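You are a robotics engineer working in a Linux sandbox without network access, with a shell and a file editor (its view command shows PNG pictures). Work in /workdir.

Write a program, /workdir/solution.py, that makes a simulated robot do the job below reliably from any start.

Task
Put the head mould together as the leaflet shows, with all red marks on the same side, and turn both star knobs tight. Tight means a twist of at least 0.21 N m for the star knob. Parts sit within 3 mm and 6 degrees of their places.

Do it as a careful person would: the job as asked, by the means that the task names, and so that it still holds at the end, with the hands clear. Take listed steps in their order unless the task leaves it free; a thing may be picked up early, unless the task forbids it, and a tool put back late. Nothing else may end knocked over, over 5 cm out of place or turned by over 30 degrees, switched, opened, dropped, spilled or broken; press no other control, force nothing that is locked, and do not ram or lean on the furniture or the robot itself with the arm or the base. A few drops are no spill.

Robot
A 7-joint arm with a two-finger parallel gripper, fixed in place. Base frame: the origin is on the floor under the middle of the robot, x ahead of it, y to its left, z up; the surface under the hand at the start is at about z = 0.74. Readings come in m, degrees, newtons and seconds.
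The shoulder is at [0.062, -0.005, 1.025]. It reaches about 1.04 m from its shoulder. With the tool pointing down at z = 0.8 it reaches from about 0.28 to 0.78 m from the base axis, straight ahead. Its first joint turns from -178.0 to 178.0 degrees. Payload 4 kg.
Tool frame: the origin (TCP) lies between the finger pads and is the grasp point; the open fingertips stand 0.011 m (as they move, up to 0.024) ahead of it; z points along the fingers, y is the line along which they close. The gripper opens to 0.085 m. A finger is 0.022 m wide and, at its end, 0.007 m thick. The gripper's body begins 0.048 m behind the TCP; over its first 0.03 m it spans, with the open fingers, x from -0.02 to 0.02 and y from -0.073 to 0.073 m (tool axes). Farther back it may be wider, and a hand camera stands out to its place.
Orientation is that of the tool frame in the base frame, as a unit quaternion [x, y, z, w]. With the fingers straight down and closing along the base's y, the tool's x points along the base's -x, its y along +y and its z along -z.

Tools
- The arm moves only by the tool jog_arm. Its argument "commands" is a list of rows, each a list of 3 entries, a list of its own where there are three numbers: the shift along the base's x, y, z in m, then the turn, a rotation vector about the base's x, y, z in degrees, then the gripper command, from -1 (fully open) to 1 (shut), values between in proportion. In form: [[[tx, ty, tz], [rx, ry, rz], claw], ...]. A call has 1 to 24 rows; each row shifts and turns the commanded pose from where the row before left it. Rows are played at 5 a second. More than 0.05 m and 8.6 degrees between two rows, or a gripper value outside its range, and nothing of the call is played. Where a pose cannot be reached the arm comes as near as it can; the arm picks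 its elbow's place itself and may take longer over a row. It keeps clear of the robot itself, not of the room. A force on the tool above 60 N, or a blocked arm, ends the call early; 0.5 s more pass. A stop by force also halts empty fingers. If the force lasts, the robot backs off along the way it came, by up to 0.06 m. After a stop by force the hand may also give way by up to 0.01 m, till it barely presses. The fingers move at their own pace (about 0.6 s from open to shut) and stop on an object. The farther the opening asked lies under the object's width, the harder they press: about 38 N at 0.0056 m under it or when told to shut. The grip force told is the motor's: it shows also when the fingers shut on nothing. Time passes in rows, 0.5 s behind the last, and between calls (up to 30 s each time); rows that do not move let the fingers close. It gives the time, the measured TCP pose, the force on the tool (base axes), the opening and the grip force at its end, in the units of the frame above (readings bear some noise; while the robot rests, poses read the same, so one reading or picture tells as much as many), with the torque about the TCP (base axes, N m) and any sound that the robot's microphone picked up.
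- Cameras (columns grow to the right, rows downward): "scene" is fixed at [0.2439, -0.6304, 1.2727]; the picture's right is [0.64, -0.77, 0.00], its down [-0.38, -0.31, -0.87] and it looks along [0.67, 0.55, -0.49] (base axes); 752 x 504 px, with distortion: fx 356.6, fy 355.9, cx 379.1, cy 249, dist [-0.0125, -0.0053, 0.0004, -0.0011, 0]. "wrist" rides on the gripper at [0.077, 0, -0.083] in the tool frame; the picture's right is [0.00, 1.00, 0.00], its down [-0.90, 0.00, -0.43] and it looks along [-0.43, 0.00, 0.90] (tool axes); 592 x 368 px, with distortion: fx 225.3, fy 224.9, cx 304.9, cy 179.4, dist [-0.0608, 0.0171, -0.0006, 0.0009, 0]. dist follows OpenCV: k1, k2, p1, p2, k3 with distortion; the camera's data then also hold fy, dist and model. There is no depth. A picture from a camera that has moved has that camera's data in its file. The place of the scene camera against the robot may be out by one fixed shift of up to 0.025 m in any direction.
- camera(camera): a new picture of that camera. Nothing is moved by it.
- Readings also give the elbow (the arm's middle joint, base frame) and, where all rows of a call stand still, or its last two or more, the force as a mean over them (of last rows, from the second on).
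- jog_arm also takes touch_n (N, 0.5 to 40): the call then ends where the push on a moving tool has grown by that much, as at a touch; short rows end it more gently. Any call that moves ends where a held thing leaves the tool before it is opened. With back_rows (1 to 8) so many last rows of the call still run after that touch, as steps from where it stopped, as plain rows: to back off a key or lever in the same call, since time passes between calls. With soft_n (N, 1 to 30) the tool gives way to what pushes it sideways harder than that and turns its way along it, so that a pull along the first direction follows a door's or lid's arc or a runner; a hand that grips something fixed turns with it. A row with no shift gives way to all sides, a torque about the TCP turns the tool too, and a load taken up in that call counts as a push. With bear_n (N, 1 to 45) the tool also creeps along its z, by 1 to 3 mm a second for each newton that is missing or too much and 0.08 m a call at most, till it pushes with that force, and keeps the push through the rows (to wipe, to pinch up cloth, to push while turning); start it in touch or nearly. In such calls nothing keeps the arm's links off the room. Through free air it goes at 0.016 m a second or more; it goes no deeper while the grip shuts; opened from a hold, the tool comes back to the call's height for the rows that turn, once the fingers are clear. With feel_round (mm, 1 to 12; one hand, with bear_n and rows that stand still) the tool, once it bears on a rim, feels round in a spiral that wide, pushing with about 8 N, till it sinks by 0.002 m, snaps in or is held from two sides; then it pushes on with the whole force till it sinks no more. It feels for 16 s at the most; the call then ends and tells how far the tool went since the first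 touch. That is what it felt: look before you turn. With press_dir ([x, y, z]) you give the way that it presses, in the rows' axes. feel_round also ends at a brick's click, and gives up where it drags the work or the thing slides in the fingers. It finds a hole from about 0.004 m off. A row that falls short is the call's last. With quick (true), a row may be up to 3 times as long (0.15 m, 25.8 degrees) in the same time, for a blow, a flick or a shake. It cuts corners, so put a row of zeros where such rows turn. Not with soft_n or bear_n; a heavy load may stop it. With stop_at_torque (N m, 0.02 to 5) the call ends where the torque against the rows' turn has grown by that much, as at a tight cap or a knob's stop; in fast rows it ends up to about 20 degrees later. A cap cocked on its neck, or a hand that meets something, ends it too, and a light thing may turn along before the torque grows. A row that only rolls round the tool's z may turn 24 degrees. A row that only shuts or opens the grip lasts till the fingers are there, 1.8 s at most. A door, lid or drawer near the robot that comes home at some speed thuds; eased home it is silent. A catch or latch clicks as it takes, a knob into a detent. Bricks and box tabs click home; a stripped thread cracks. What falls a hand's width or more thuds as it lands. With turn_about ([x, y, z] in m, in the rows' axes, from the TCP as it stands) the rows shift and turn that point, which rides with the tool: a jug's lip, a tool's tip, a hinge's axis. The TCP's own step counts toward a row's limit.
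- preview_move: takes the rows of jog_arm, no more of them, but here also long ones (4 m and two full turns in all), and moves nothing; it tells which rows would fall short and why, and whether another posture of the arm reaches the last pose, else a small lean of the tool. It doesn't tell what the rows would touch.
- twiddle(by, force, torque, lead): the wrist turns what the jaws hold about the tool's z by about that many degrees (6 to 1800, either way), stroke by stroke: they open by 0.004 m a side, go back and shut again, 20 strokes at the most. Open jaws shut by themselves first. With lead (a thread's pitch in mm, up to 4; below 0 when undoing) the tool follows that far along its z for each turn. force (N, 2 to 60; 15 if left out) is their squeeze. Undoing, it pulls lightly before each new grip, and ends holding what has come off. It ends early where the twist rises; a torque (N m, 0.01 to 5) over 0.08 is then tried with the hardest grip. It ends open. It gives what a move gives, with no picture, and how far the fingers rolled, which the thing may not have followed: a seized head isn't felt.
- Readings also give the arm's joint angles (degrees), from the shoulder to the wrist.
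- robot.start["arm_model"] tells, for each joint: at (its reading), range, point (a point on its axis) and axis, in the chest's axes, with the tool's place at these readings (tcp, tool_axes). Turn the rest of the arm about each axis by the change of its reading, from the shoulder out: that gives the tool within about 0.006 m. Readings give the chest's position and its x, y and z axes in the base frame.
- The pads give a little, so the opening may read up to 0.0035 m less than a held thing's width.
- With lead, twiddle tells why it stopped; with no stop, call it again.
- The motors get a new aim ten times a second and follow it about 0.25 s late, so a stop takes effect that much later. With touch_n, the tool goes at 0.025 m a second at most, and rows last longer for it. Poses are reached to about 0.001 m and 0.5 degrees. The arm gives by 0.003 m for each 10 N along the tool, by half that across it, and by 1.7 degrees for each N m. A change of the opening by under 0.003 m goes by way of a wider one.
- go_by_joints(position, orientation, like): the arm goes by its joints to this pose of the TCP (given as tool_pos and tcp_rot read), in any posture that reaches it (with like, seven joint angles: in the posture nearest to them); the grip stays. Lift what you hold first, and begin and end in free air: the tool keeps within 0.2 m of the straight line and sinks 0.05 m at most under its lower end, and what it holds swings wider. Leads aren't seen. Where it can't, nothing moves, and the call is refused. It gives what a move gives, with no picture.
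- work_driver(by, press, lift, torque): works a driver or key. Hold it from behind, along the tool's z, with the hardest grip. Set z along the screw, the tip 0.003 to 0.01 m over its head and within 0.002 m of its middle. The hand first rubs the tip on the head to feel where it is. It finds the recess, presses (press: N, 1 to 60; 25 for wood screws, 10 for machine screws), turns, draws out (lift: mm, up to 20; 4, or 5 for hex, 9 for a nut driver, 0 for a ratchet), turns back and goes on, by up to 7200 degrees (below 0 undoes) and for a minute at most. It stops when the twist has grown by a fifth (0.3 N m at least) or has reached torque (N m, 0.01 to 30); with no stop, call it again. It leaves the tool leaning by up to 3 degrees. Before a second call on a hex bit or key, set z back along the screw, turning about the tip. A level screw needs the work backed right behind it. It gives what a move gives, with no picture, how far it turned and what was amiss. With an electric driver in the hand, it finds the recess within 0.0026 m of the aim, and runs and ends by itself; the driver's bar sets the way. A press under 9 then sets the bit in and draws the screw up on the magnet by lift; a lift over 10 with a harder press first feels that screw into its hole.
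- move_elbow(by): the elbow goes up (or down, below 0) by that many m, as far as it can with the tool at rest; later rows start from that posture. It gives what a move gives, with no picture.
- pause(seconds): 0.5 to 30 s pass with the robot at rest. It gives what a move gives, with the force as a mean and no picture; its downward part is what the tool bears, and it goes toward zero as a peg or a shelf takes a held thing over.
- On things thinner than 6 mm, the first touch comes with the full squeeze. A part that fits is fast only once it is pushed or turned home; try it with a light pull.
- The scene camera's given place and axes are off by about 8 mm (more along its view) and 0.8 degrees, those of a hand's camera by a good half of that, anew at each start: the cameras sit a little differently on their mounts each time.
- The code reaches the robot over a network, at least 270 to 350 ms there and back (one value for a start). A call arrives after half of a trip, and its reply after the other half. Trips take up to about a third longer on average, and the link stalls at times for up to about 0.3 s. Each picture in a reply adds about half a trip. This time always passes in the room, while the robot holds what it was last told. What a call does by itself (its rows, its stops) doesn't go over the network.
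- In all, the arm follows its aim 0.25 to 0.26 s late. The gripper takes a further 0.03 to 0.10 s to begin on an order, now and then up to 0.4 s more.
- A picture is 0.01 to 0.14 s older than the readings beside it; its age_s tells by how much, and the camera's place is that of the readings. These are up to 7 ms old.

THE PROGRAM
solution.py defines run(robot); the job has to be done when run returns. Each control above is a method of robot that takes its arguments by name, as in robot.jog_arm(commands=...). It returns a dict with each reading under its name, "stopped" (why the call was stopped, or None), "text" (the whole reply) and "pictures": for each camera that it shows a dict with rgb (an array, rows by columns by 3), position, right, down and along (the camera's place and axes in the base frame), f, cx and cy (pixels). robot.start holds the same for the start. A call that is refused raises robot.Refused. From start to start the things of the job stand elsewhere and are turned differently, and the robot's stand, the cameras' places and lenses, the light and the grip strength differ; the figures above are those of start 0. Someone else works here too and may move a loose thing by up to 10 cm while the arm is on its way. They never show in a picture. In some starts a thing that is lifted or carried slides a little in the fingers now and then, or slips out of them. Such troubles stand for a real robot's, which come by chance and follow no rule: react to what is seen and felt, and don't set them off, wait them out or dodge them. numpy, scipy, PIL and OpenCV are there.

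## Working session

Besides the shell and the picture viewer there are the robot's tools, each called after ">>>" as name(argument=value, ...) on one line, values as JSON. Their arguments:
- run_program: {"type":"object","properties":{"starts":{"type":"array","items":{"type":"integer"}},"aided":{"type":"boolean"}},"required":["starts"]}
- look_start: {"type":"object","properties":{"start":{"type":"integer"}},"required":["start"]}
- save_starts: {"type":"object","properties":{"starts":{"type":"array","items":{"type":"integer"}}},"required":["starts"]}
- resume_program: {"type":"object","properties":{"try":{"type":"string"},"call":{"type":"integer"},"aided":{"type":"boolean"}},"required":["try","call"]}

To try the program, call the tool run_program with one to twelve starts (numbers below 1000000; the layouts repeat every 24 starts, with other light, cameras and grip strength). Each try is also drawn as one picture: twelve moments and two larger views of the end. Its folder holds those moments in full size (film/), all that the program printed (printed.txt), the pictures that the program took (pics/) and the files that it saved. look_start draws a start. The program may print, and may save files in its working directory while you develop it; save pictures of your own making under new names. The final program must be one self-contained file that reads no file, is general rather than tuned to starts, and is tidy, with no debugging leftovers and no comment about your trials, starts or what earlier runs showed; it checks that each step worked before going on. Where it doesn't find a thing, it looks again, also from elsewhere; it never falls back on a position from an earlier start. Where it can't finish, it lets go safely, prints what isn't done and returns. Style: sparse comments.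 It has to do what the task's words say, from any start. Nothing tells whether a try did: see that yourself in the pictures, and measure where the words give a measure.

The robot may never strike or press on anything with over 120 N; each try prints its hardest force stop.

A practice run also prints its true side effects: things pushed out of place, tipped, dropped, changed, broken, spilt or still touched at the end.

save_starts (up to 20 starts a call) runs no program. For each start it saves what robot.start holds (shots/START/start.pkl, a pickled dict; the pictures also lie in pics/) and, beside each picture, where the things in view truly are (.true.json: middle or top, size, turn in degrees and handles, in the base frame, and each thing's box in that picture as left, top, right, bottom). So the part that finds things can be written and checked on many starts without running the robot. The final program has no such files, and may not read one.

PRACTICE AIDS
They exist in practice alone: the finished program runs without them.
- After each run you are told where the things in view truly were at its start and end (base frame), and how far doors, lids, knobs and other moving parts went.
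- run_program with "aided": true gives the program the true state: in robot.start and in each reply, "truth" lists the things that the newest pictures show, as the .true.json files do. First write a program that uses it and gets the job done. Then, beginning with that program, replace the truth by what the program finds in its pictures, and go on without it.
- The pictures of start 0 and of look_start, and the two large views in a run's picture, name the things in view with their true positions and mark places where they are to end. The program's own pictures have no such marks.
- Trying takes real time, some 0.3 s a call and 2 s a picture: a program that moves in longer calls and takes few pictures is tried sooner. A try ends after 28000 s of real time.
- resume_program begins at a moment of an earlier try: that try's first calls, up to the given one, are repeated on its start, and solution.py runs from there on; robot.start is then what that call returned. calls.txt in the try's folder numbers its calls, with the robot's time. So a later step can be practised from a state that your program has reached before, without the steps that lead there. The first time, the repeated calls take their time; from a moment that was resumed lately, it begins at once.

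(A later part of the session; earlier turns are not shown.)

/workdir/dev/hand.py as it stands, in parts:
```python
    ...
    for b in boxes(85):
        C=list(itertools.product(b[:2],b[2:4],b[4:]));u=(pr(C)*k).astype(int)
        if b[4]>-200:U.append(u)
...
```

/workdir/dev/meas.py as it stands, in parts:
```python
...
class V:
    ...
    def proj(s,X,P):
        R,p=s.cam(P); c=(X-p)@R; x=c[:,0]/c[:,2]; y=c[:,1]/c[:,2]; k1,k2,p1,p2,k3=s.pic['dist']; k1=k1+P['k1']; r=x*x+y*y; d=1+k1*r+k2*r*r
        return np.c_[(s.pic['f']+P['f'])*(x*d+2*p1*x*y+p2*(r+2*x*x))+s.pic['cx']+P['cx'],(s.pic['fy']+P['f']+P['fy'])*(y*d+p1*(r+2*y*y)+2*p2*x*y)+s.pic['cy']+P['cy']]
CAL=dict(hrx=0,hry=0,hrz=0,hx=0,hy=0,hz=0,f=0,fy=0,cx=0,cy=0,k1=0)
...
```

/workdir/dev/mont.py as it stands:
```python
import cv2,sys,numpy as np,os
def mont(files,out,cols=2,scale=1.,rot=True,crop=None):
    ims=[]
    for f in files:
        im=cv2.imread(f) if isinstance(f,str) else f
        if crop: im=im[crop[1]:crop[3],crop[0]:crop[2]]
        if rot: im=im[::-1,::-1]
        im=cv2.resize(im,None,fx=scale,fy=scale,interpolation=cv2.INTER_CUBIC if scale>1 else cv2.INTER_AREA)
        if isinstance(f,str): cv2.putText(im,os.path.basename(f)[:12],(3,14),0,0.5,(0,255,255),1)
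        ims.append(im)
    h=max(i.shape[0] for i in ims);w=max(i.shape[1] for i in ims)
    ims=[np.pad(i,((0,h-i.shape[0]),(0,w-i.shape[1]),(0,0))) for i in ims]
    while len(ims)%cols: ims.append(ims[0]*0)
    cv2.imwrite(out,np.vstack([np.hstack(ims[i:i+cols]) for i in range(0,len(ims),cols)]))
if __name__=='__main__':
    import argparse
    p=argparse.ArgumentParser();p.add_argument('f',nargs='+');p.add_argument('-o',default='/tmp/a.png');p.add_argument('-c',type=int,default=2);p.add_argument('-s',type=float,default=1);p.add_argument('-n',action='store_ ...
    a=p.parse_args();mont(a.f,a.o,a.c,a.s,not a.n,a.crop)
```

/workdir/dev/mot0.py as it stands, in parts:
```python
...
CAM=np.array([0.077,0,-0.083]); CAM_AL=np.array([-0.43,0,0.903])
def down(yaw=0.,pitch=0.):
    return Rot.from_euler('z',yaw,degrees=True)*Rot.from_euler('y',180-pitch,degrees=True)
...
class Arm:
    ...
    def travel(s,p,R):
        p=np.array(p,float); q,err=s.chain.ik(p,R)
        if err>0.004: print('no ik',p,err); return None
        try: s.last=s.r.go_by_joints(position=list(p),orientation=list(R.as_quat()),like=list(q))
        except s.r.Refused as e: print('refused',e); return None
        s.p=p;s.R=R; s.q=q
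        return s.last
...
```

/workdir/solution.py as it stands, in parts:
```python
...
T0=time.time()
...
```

View /tmp/a.png

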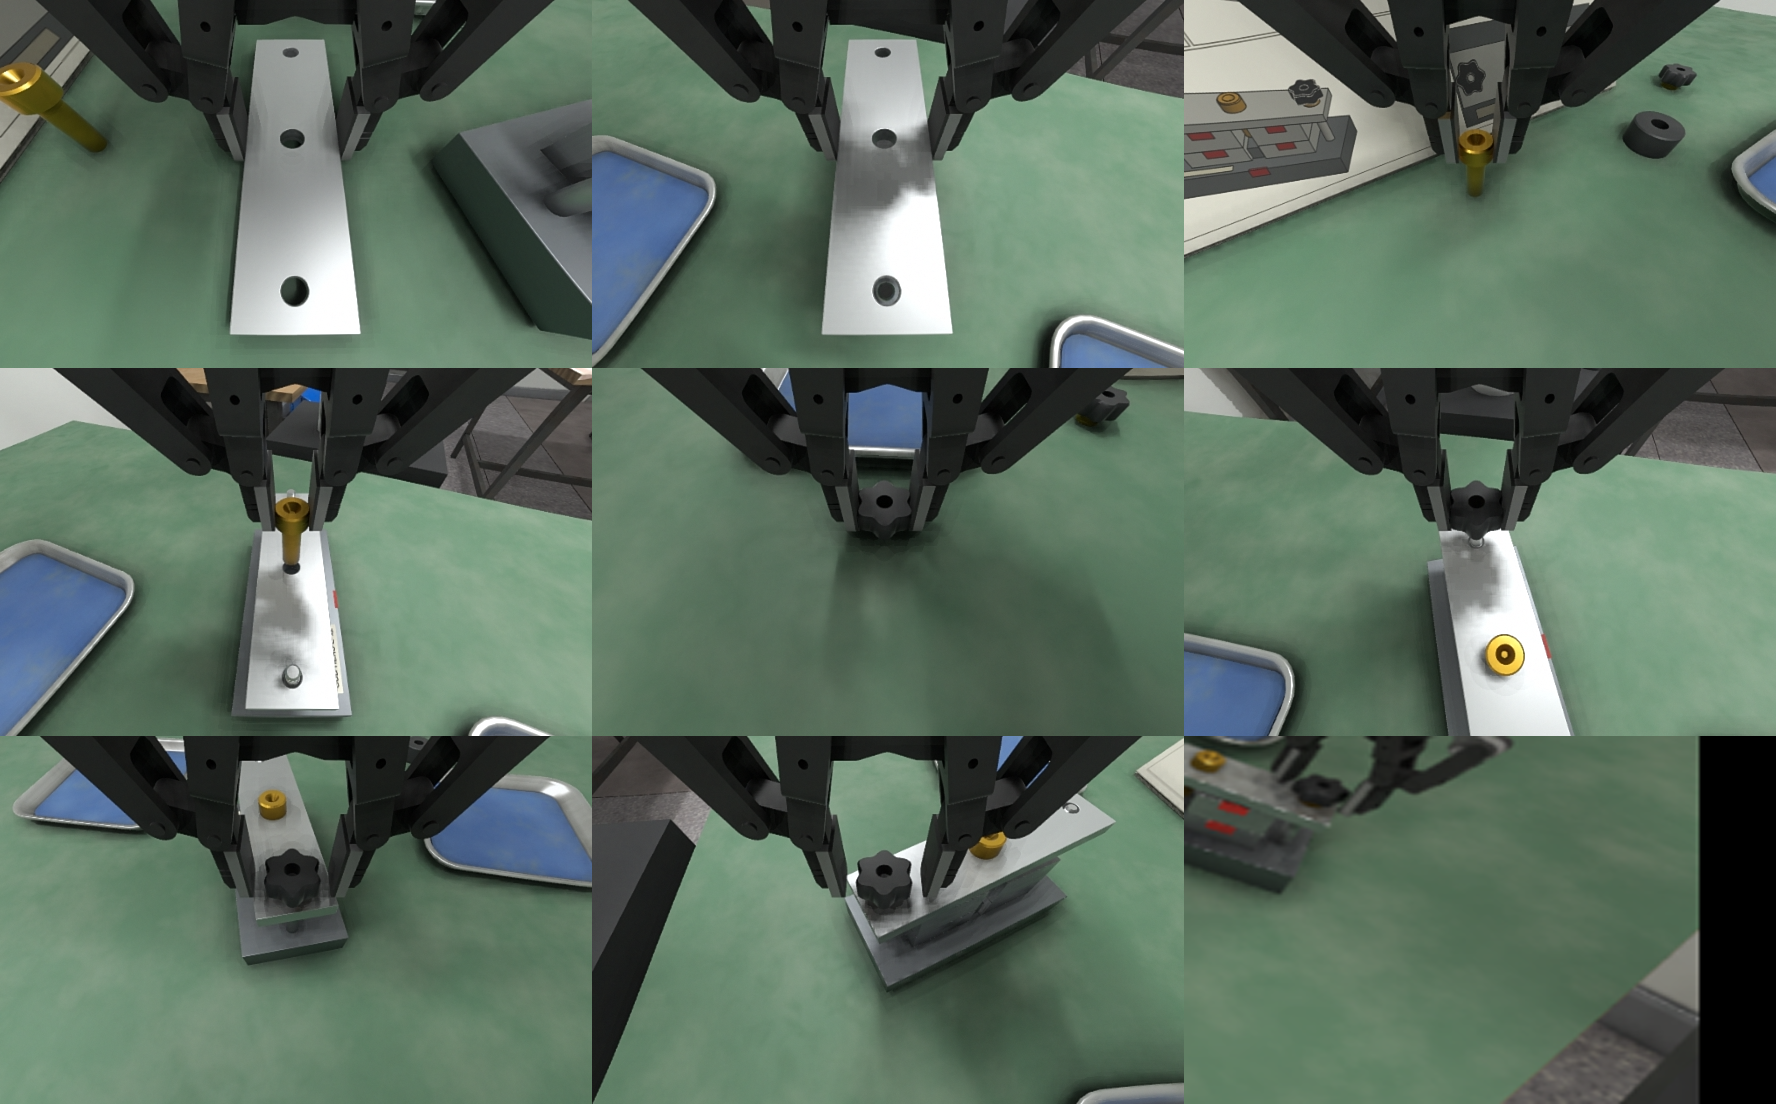

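```bash
cd /workdir; rm /tmp/a.png; sed -i 's/u=(pr(C)\*k).astype(int)/u=np.clip(pr(C)*k,-9000,9000).astype(int)/' dev/hand.py; python3 dev/hand.py
cat dev/mot0.py > solution.py; cat >> solution.py <<'E'
def run(robot):
    a=Arm(robot); log=[]; T0=time.time()
    def L(tag,t,d,yaw,pitch):
        R=down(yaw,pitch); p=np.array(t)-R.apply(CAM_AL)*d-R.apply(CAM)
        if a.travel(p,R) is None: return
        r=robot.camera(camera='wrist')
        log.append((tag,{k:v for k,v in a.last.items() if k!='pictures'},r['pictures']['wrist'],r['truth']))
    def pol(r,az,z): return [0.06+r*np.cos(np.radians(az)),r*np.sin(np.radians(az)),z]
    for az in (0,-50):
        L('high',pol(0.45,az,1.16),0,az+180,-30)
        b=[x for x in log[-1][3] if x['name']=='mould base']
        if b and abs(np.degrees(np.arctan2(b[0]['centre'][1],b[0]['centre'][0]))-az)<30: break
    B=np.array(b[0]['centre']); B[2]=0.766; az=np.degrees(np.arctan2(B[1],B[0]-0.06))
    for y,pt,d in ((60,-15,0.22),(130,20,0.22),(230,20,0.22),(300,-15,0.22)): L('cal',B,d,az+y,pt)
    for d in (-42,-14,14,42): L('near',pol(0.42,az+d,1.04),0,az+d+180,-22)
    for d in (36,18,0,-18,-36): L('far',pol(0.66,az+d,1.04),0,az+d+180,-28)
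    pickle.dump(log,open('log.pkl','wb')); print(time.time()-T0)
E
```

```text
(no output)
```

View /tmp/a.png

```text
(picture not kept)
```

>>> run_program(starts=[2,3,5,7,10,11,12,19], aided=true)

```text
start 2: the program ran to its end; ended at 66 s after 28 calls; force stops 0; side effects: none; picture: runs/012_start2/film.png
truly, at the start (base frame, m): mould base middle [0.533, 0.031, 0.785], turned -180.0 degrees; core pin middle [0.617, -0.06, 0.756], turned -49.0 degrees; lower mould block middle [0.58, 0.247, 0.76], turned -98.0 degrees; upper mould block middle [0.384, 0.122, 0.752], turned 94.0 degrees; core pin middle [0.43, -0.231, 0.756], turned -15.0 degrees; lower mould block middle [0.58, 0.163, 0.76], turned -82.0 degrees; upper mould block middle [0.771, 0.173, 0.752], turned -172.0 degrees; clamp plate middle [0.692, -0.042, 0.745], turned -87.0 degrees; sprue bush middle [0.723, -0.316, 0.763], turned -43.0 degrees; star knob middle [0.771, 0.094, 0.75], turned -77.0 degrees; star knob middle [0.457, -0.069, 0.75], turned 63.0 degrees; pin tray middle [0.525, -0.229, 0.748], turned -94.0 degrees; drilled block middle [0.75, -0.21, 0.75], turned -90.0 degrees; block tray middle [0.62, 0.205, 0.748], turned -90.0 degrees
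truly, at the end (base frame, m): mould base middle [0.533, 0.031, 0.785], turned -180.0 degrees; core pin middle [0.617, -0.06, 0.756], turned -49.0 degrees; lower mould block middle [0.58, 0.247, 0.76], turned -98.0 degrees; upper mould block middle [0.384, 0.122, 0.752], turned 94.0 degrees; core pin middle [0.43, -0.231, 0.756], turned -15.0 degrees; lower mould block middle [0.58, 0.163, 0.76], turned -82.0 degrees; upper mould block middle [0.771, 0.173, 0.752], turned -172.0 degrees; clamp plate middle [0.692, -0.042, 0.745], turned -87.0 degrees; sprue bush middle [0.723, -0.316, 0.763], turned -43.0 degrees; star knob middle [0.771, 0.094, 0.75], turned -77.0 degrees; star knob middle [0.457, -0.069, 0.75], turned 63.0 degrees; pin tray middle [0.525, -0.229, 0.748], turned -94.0 degrees; drilled block middle [0.75, -0.21, 0.75], turned -90.0 degrees; leaflet middle [0.919, -0.05, 0.873], turned -90.0 degrees
49.57077097892761

start 3: the program ran to its end; ended at 64 s after 28 calls; force stops 0; side effects: none; picture: runs/012_start3/film.png
truly, at the start (base frame, m): mould base middle [0.523, -0.066, 0.785], turned 100.0 degrees; core pin middle [0.619, -0.021, 0.756], turned 14.0 degrees; lower mould block middle [0.58, 0.299, 0.76], turned -108.0 degrees; upper mould block middle [0.565, 0.4, 0.752], turned 20.0 degrees; core pin middle [0.665, -0.403, 0.756], turned 100.0 degrees; lower mould block middle [0.566, 0.216, 0.76], turned -92.0 degrees; upper mould block middle [0.505, 0.082, 0.752], turned -155.0 degrees; clamp plate middle [0.69, -0.068, 0.745], turned -102.0 degrees; sprue bush middle [0.756, -0.376, 0.763], turned -105.0 degrees; star knob middle [0.557, -0.309, 0.754], turned -54.0 degrees; star knob middle [0.354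, -0.174, 0.75], turned -77.0 degrees; pin tray middle [0.612, -0.298, 0.748], turned -90.0 degrees
truly, at the end (base frame, m): mould base middle [0.523, -0.066, 0.785], turned 100.0 degrees; core pin middle [0.619, -0.021, 0.756], turned 14.0 degrees; core pin middle [0.665, -0.403, 0.756], turned 100.0 degrees; lower mould block middle [0.566, 0.216, 0.76], turned -92.0 degrees; upper mould block middle [0.505, 0.082, 0.752], turned -155.0 degrees; clamp plate middle [0.69, -0.068, 0.745], turned -102.0 degrees; sprue bush middle [0.756, -0.376, 0.763], turned -105.0 degrees; star knob middle [0.354, -0.174, 0.75], turned -77.0 degrees; pin tray middle [0.612, -0.298, 0.748], turned -90.0 degrees; drilled block middle [0.75, -0.21, 0.75], turned -90.0 degrees
54.09729528427124

start 5: the program ran to its end; ended at 64 s after 28 calls; force stops 0; side effects: none; picture: runs/012_start5/film.png
truly, at the start (base frame, m): mould base middle [0.513, 0.01, 0.785], turned -103.0 degrees; core pin middle [0.814, -0.27, 0.756], turned 50.0 degrees; lower mould block middle [0.451, 0.292, 0.76], turned -98.0 degrees; upper mould block middle [0.537, 0.235, 0.756], turned -29.0 degrees; core pin middle [0.691, -0.335, 0.76], turned 149.0 degrees; lower mould block middle [0.451, 0.208, 0.76], turned -82.0 degrees; upper mould block middle [0.702, 0.202, 0.752], turned 108.0 degrees; clamp plate middle [0.699, 0.025, 0.745], turned -110.0 degrees; sprue bush middle [0.626, -0.129, 0.763], turned 69.0 degrees; star knob middle [0.759, -0.107, 0.75], turned 1.0 degrees; star knob middle [0.466, -0.146, 0.75], turned 42.0 degrees; block tray middle [0.491, 0.25, 0.748], turned -90.0 degrees
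truly, at the end (base frame, m): mould base middle [0.513, 0.01, 0.785], turned -103.0 degrees; core pin middle [0.814, -0.27, 0.756], turned 50.0 degrees; lower mould block middle [0.451, 0.292, 0.76], turned -98.0 degrees; upper mould block middle [0.537, 0.235, 0.756], turned -29.0 degrees; core pin middle [0.691, -0.335, 0.76], turned 149.0 degrees; lower mould block middle [0.451, 0.208, 0.76], turned -82.0 degrees; upper mould block middle [0.702, 0.202, 0.752], turned 108.0 degrees; clamp plate middle [0.699, 0.025, 0.745], turned -110.0 degrees; sprue bush middle [0.626, -0.129, 0.763], turned 69.0 degrees; star knob middle [0.759, -0.107, 0.75], turned 1.0 degrees; star knob middle [0.466, -0.146, 0.75], turned 42.0 degrees; pin tray middle [0.622, -0.277, 0.748], turned -90.0 degrees; drilled block middle [0.75, -0.16, 0.75], turned -90.0 degrees
56.87202262878418

start 7: the program ran to its end; ended at 67 s after 28 calls; force stops 0; side effects: none; picture: runs/012_start7/film.png
truly, at the start (base frame, m): mould base middle [0.459, -0.041, 0.785], turned 163.0 degrees; core pin middle [0.745, -0.11, 0.756], turned 170.0 degrees; lower mould block middle [0.441, 0.243, 0.76], turned -65.0 degrees; upper mould block middle [0.472, 0.375, 0.752], turned -39.0 degrees; core pin middle [0.49, -0.289, 0.756], turned -91.0 degrees; lower mould block middle [0.487, 0.172, 0.76], turned -49.0 degrees; upper mould block middle [0.758, 0.024, 0.752], turned 24.0 degrees; clamp plate middle [0.671, -0.02, 0.745], turned -83.0 degrees; sprue bush middle [0.594, -0.063, 0.763], turned -18.0 degrees; star knob middle [0.564, -0.15, 0.75], turned 85.0 degrees; star knob middle [0.63, -0.48, 0.75], turned 98.0 degrees; pin tray middle [0.61, -0.3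, 0.748], turned -90.0 degrees
truly, at the end (base frame, m): mould base middle [0.459, -0.041, 0.785], turned 163.0 degrees; core pin middle [0.745, -0.11, 0.756], turned 170.0 degrees; lower mould block middle [0.441, 0.243, 0.76], turned -65.0 degrees; upper mould block middle [0.472, 0.375, 0.752], turned -39.0 degrees; core pin middle [0.49, -0.289, 0.756], turned -91.0 degrees; lower mould block middle [0.487, 0.172, 0.76], turned -49.0 degrees; upper mould block middle [0.758, 0.024, 0.752], turned 24.0 degrees; clamp plate middle [0.671, -0.02, 0.745], turned -83.0 degrees; sprue bush middle [0.594, -0.063, 0.763], turned -18.0 degrees; star knob middle [0.564, -0.15, 0.75], turned 85.0 degrees; star knob middle [0.63, -0.48, 0.75], turned 98.0 degrees; pin tray middle [0.61, -0.3, 0.748], turned -90.0 degrees; drilled block middle [0.75, -0.21, 0.75], turned -90.0 degrees
52.81048822402954

start 10: the program ran to its end; ended at 65 s after 28 calls; force stops 0; side effects: none; picture: runs/012_start10/film.png
truly, at the start (base frame, m): mould base middle [0.507, 0.059, 0.785], turned 16.0 degrees; core pin middle [0.732, -0.059, 0.756], turned 66.0 degrees; lower mould block middle [0.58, 0.297, 0.76], turned -98.0 degrees; upper mould block middle [0.756, 0.302, 0.752], turned 178.0 degrees; core pin middle [0.542, -0.077, 0.756], turned -60.0 degrees; lower mould block middle [0.58, 0.213, 0.76], turned -82.0 degrees; upper mould block middle [0.407, 0.172, 0.752], turned 96.0 degrees; clamp plate middle [0.672, 0.024, 0.745], turned -85.0 degrees; sprue bush middle [0.734, 0.008, 0.763], turned 8.0 degrees; star knob middle [0.688, -0.123, 0.75], turned 5.0 degrees; star knob middle [0.78, -0.304, 0.75], turned 143.0 degrees; block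 tray middle [0.62, 0.255, 0.748], turned -90.0 degrees
truly, at the end (base frame, m): mould base middle [0.507, 0.059, 0.785], turned 16.0 degrees; core pin middle [0.732, -0.059, 0.756], turned 66.0 degrees; lower mould block middle [0.58, 0.297, 0.76], turned -98.0 degrees; upper mould block middle [0.756, 0.302, 0.752], turned 178.0 degrees; core pin middle [0.542, -0.077, 0.756], turned -60.0 degrees; lower mould block middle [0.58, 0.213, 0.76], turned -82.0 degrees; upper mould block middle [0.407, 0.172, 0.752], turned 96.0 degrees; clamp plate middle [0.672, 0.024, 0.745], turned -85.0 degrees; sprue bush middle [0.734, 0.008, 0.763], turned 8.0 degrees; star knob middle [0.688, -0.123, 0.75], turned 5.0 degrees; star knob middle [0.78, -0.304, 0.75], turned 143.0 degrees; pin tray middle [0.61, -0.25, 0.748], turned -90.0 degrees; drilled block middle [0.75, -0.16, 0.75], turned -90.0 degrees; leaflet middle [0.903, 0.035, 0.873], turned -89.0 degrees
50.67516493797302

start 11: the program ran to its end; ended at 66 s after 30 calls; force stops 0; side effects: none; picture: runs/012_start11/film.png
truly, at the start (base frame, m): mould base middle [0.383, -0.51, 0.785], turned 49.0 degrees; core pin middle [0.299, -0.819, 0.756], turned -139.0 degrees; lower mould block middle [0.637, -0.356, 0.76], turned -152.0 degrees; upper mould block middle [0.389, -0.259, 0.752], turned -83.0 degrees; core pin middle [0.123, -0.552, 0.756], turned 93.0 degrees; lower mould block middle [0.569, -0.406, 0.76], turned -136.0 degrees; upper mould block middle [0.516, -0.627, 0.752], turned 143.0 degrees; clamp plate middle [0.425, -0.607, 0.745], turned -135.0 degrees; sprue bush middle [0.256, -0.567, 0.763], turned 147.0 degrees; star knob middle [0.378, -0.369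, 0.75], turned -17.0 degrees; star knob middle [0.046, -0.599, 0.75], turned -169.0 degrees
truly, at the end (base frame, m): mould base middle [0.383, -0.51, 0.785], turned 49.0 degrees; core pin middle [0.299, -0.819, 0.756], turned -139.0 degrees; lower mould block middle [0.637, -0.356, 0.76], turned -152.0 degrees; core pin middle [0.123, -0.552, 0.756], turned 93.0 degrees; lower mould block middle [0.569, -0.406, 0.76], turned -136.0 degrees; upper mould block middle [0.516, -0.627, 0.752], turned 143.0 degrees; clamp plate middle [0.425, -0.607, 0.745], turned -135.0 degrees; sprue bush middle [0.256, -0.567, 0.763], turned 147.0 degrees; star knob middle [0.046, -0.599, 0.75], turned -169.0 degrees; pin tray middle [0.219, -0.714, 0.748], turned -135.0 degrees; drilled block middle [0.382, -0.749, 0.75], turned -135.0 degrees
53.85053753852844

start 12: the program ran to its end; ended at 66 s after 28 calls; force stops 0; side effects: none; picture: runs/012_start12/film.png
truly, at the start (base frame, m): mould base middle [0.428, 0.08, 0.785], turned 68.0 degrees; core pin middle [0.895, -0.246, 0.756], turned -135.0 degrees; lower mould block middle [0.63, 0.297, 0.76], turned -98.0 degrees; upper mould block middle [0.791, 0.053, 0.752], turned 124.0 degrees; core pin middle [0.537, -0.296, 0.756], turned 138.0 degrees; lower mould block middle [0.63, 0.213, 0.76], turned -82.0 degrees; upper mould block middle [0.489, 0.235, 0.752], turned 27.0 degrees; clamp plate middle [0.656, -0.012, 0.745], turned -92.0 degrees; sprue bush middle [0.5, -0.196, 0.763], turned 5.0 degrees; star knob middle [0.557, -0.067, 0.75], turned -163.0 degrees; star knob middle [0.769, -0.299, 0.75], turned 64.0 degrees
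truly, at the end (base frame, m): mould base middle [0.428, 0.08, 0.785], turned 68.0 degrees; core pin middle [0.895, -0.246, 0.756], turned -135.0 degrees; lower mould block middle [0.63, 0.297, 0.76], turned -98.0 degrees; upper mould block middle [0.791, 0.053, 0.752], turned 124.0 degrees; core pin middle [0.537, -0.296, 0.756], turned 138.0 degrees; lower mould block middle [0.63, 0.213, 0.76], turned -82.0 degrees; upper mould block middle [0.489, 0.235, 0.752], turned 27.0 degrees; clamp plate middle [0.656, -0.012, 0.745], turned -92.0 degrees; sprue bush middle [0.5, -0.196, 0.763], turned 5.0 degrees; star knob middle [0.557, -0.067, 0.75], turned -163.0 degrees; star knob middle [0.769, -0.299, 0.75], turned 64.0 degrees; pin tray middle [0.66, -0.25, 0.748], turned -90.0 degrees; drilled block middle [0.8, -0.16, 0.75], turned -90.0 degrees; leaflet middle [0.969, 0.0, 0.873], turned -90.0 degrees
52.69782519340515

start 19: the program ran to its end; ended at 64 s after 28 calls; force stops 0; side effects: none; picture: runs/012_start19/film.png
truly, at the start (base frame, m): mould base middle [0.636, 0.009, 0.785], turned -98.0 degrees; core pin middle [0.545, -0.206, 0.756], turned 52.0 degrees; lower mould block middle [0.665, 0.338, 0.76], turned -100.0 degrees; upper mould block middle [0.399, 0.082, 0.752], turned 44.0 degrees; core pin middle [0.432, -0.153, 0.756], turned 145.0 degrees; lower mould block middle [0.662, 0.254, 0.76], turned -84.0 degrees; upper mould block middle [0.512, 0.112, 0.752], turned 132.0 degrees; clamp plate middle [0.756, 0.058, 0.745], turned -91.0 degrees; sprue bush middle [0.805, -0.208, 0.763], turned -90.0 degrees; star knob middle [0.826, -0.382, 0.75], turned -105.0 degrees; star knob middle [0.448, -0.009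, 0.75], turned 157.0 degrees; block tray middle [0.703, 0.295, 0.748], turned -92.0 degrees
truly, at the end (base frame, m): mould base middle [0.636, 0.009, 0.785], turned -98.0 degrees; core pin middle [0.545, -0.206, 0.756], turned 52.0 degrees; lower mould block middle [0.665, 0.338, 0.76], turned -100.0 degrees; upper mould block middle [0.399, 0.082, 0.752], turned 44.0 degrees; core pin middle [0.432, -0.153, 0.756], turned 145.0 degrees; lower mould block middle [0.662, 0.254, 0.76], turned -84.0 degrees; upper mould block middle [0.512, 0.112, 0.752], turned 132.0 degrees; clamp plate middle [0.756, 0.058, 0.745], turned -91.0 degrees; sprue bush middle [0.805, -0.208, 0.763], turned -90.0 degrees; star knob middle [0.826, -0.382, 0.75], turned -105.0 degrees; star knob middle [0.448, -0.009, 0.75], turned 157.0 degrees; pin tray middle [0.66, -0.25, 0.748], turned -90.0 degrees; drilled block middle [0.8, -0.16, 0.75], turned -90.0 degrees
53.05226254463196
```

```bash
cd /workdir; ls runs dev; python3 -c "
import pickle,sys
sys.path.insert(0,'dev')
from mont import mont
l=pickle.load(open('runs/012_start5/log.pkl','rb'))
print([x[0] for x in l])
mont([l[i][2]['rgb'][...,::-1] for i in (0,1,2,6,7,10,11,12,13)],'/tmp/a.png',3,0.9,rot=False)
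"
```

```text
dev:
P8.pkl
P8b.pkl
hand.py
m1.py
m2.py
m3.py
meas.py
mont.py
mot0.py
phys.py
phys0.py

runs:
003_start22
004_start22
005_start8
006_start8
007_start8
008_start8
009_start8
010_start8
011_start8
012_start10
012_start11
012_start12
012_start19
012_start2
012_start3
012_start5
012_start7
['high', 'cal', 'cal', 'cal', 'cal', 'near', 'near', 'near', 'near', 'far', 'far', 'far', 'far', 'far']
```

View /tmp/a.png

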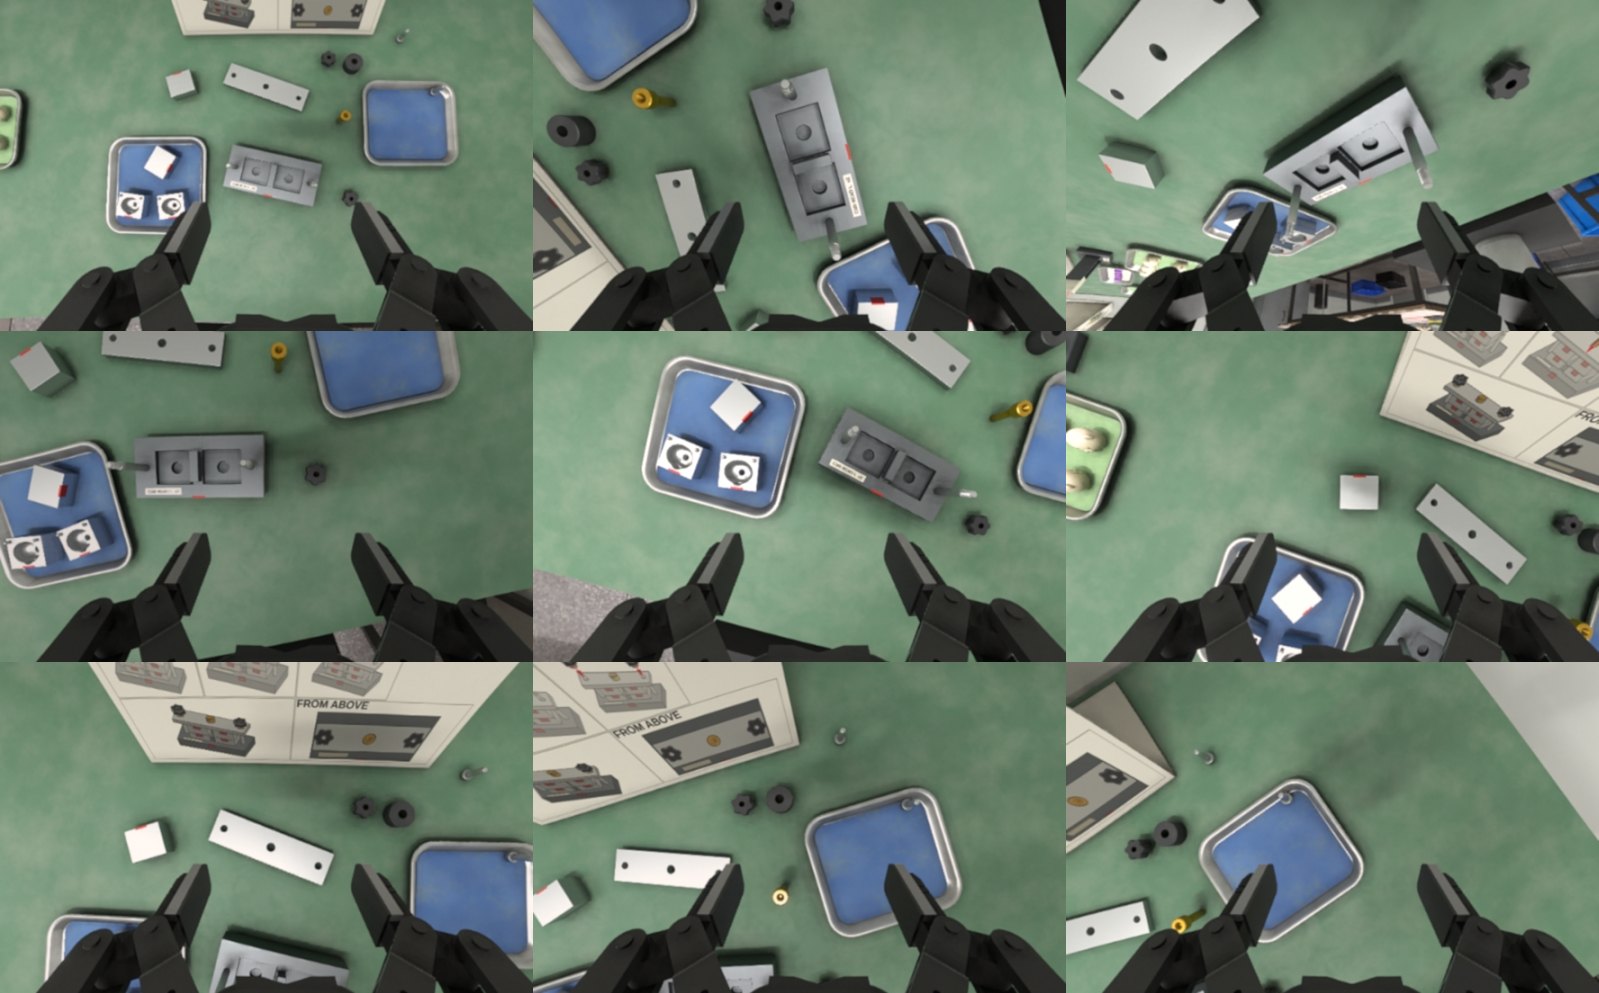

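```bash
cd /workdir/dev; cat > col.py <<'E'
from meas import *
import glob,collections
pts={'mould base':{'base':[(30,33,26),(-30,33,26),(50,-33,26)],'label':[(-48,-36.5,26)],'bred':[(0,-40.7,26)]},'core pin':{'pintop':[(0,0,33)],'pinshaft':[(0,0,20)]},'upper mould block':{'upper':[(0,0,24)],'red':[(0,-21.7,24)]},'lower mould block':{'cav':[(14,0,26),(-14,0,26)]},'clamp plate':{'plate':[(35,0,10)]},'sprue bush':{'brasstop':[(7,0,47)],'brass':[(0,0,20)]},'star knob':{'knob':[(8,0,19)]},'drilled block':{'ring':[(12,0,20)]},'pin tray':{'blue':[(30,20,4)],'rim':[(96,0,16)]}}
S=collections.defaultdict(list)
for f in sorted(glob.glob('../runs/012*/log.pkl')):
    tabs=[]
    for tag,r,p,tr in pickle.load(open(f,'rb')):
        v=V(p); L=np.log(v.im+6); F=np.dstack([L[...,0]-L[...,1],L[...,2]-L[...,1],L.mean(2)])
        g=(F[...,0]<-0.1)&(F[...,1]<-0.08)&(v.im[...,1]>50); t=np.median(F[g],0); tabs.append(t); S['table']+=list((F-t)[g][::400])
        for x in tr:
            for k,Q in pts.get(x['name'],{}).items():
                X=Rot.from_euler('z',x['yaw'],degrees=True).apply(Q)+[x['centre'][0]*1000,x['centre'][1]*1000,x['foot_top_z'][0]*1000]
                if np.linalg.norm(X[0]-v.p0)>380 or (X[0]-v.p0)@v.R0[:,2]<100: continue
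                for u in v.proj(X,CAL).round().astype(int):
                    if 6<u[0]<586 and 6<u[1]<200:
                        W=(F[u[1]-5:u[1]+6,u[0]-5:u[0]+6]-t).reshape(-1,3)
                        S[k].append(W[W[:,0].argmax()] if 'red' in k or 'brasst' in k or 'pint' in k else W[np.argsort(W[:,2])[30]] if k in('knob','ring') else W[W[:,2].argmax()] if k=='label' else W[60])
    print(f[8:20],np.mean(tabs,0).round(2),np.std(tabs,0).round(3))
for k,v in S.items(): print(k,len(v),*[np.percentile(np.array(v)[:,i],[5,50,95]).round(2) for i in range(3)])
E
python3 col.py
```

```text
012_start10/ [-0.19 -0.26  4.73] [0.004 0.003 0.093]
012_start11/ [-0.19 -0.23  4.76] [0.004 0.004 0.059]
012_start12/ [-0.19 -0.24  4.68] [0.005 0.004 0.082]
012_start19/ [-0.21 -0.23  4.72] [0.004 0.005 0.082]
012_start2/l [-0.22 -0.14  4.71] [0.005 0.004 0.065]
012_start3/l [-0.23 -0.17  4.65] [0.004 0.004 0.085]
012_start5/l [-0.21 -0.2   4.83] [0.005 0.008 0.091]
012_start7/l [-0.26 -0.18  4.71] [0.004 0.003 0.064]
table 34674 [-0.04  0.    0.05] [-0.03  0.    0.03] [-0.34 -0.    0.18]
base 106 [0.16 0.19 0.2 ] [0.19 0.21 0.22] [-0.24  0.1   0.5 ]
label 35 [0.2  0.23 0.25] [0.11 0.14 0.18] [0.46 0.71 0.79]
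bred 39 [0.66 0.96 1.38] [0.01 0.1  0.14] [-0.97 -0.18  0.1 ]
pintop 41 [0.15 0.2  0.22] [0.12 0.17 0.19] [-0.15  0.34  0.6 ]
pinshaft 43 [0.04 0.13 0.2 ] [0.03 0.1  0.2 ] [-0.42 -0.19  0.27]
plate 27 [0.2  0.21 0.22] [0.16 0.17 0.19] [0.28 0.38 0.65]
knob 40 [0.05 0.19 0.24] [0.04 0.17 0.22] [-1.48 -0.74 -0.34]
upper 43 [0.2  0.21 0.22] [0.17 0.18 0.22] [0.29 0.55 0.85]
red 41 [0.54 0.86 1.43] [0.   0.09 0.19] [-0.98 -0.24  0.13]
brass 22 [0.05 0.2  0.46] [-1.1  -0.65 -0.14] [-1.03 -0.78 -0.34]
cav 63 [0.19 0.21 0.22] [0.17 0.19 0.21] [-0.38  0.18  0.56]
brasstop 20 [0.48 0.58 0.64] [-1.77 -1.5  -0.82] [-1.37 -1.05 -0.16]
ring 23 [0.05 0.2  0.23] [0.04 0.17 0.2 ] [-1.66 -0.73 -0.45]
rim 12 [0.06 0.21 0.23] [0.02 0.19 0.27] [-0.54  0.08  0.47]
blue 11 [-0.06 -0.04 -0.03] [0.5  0.52 0.54] [-0.06  0.05  0.09]
```

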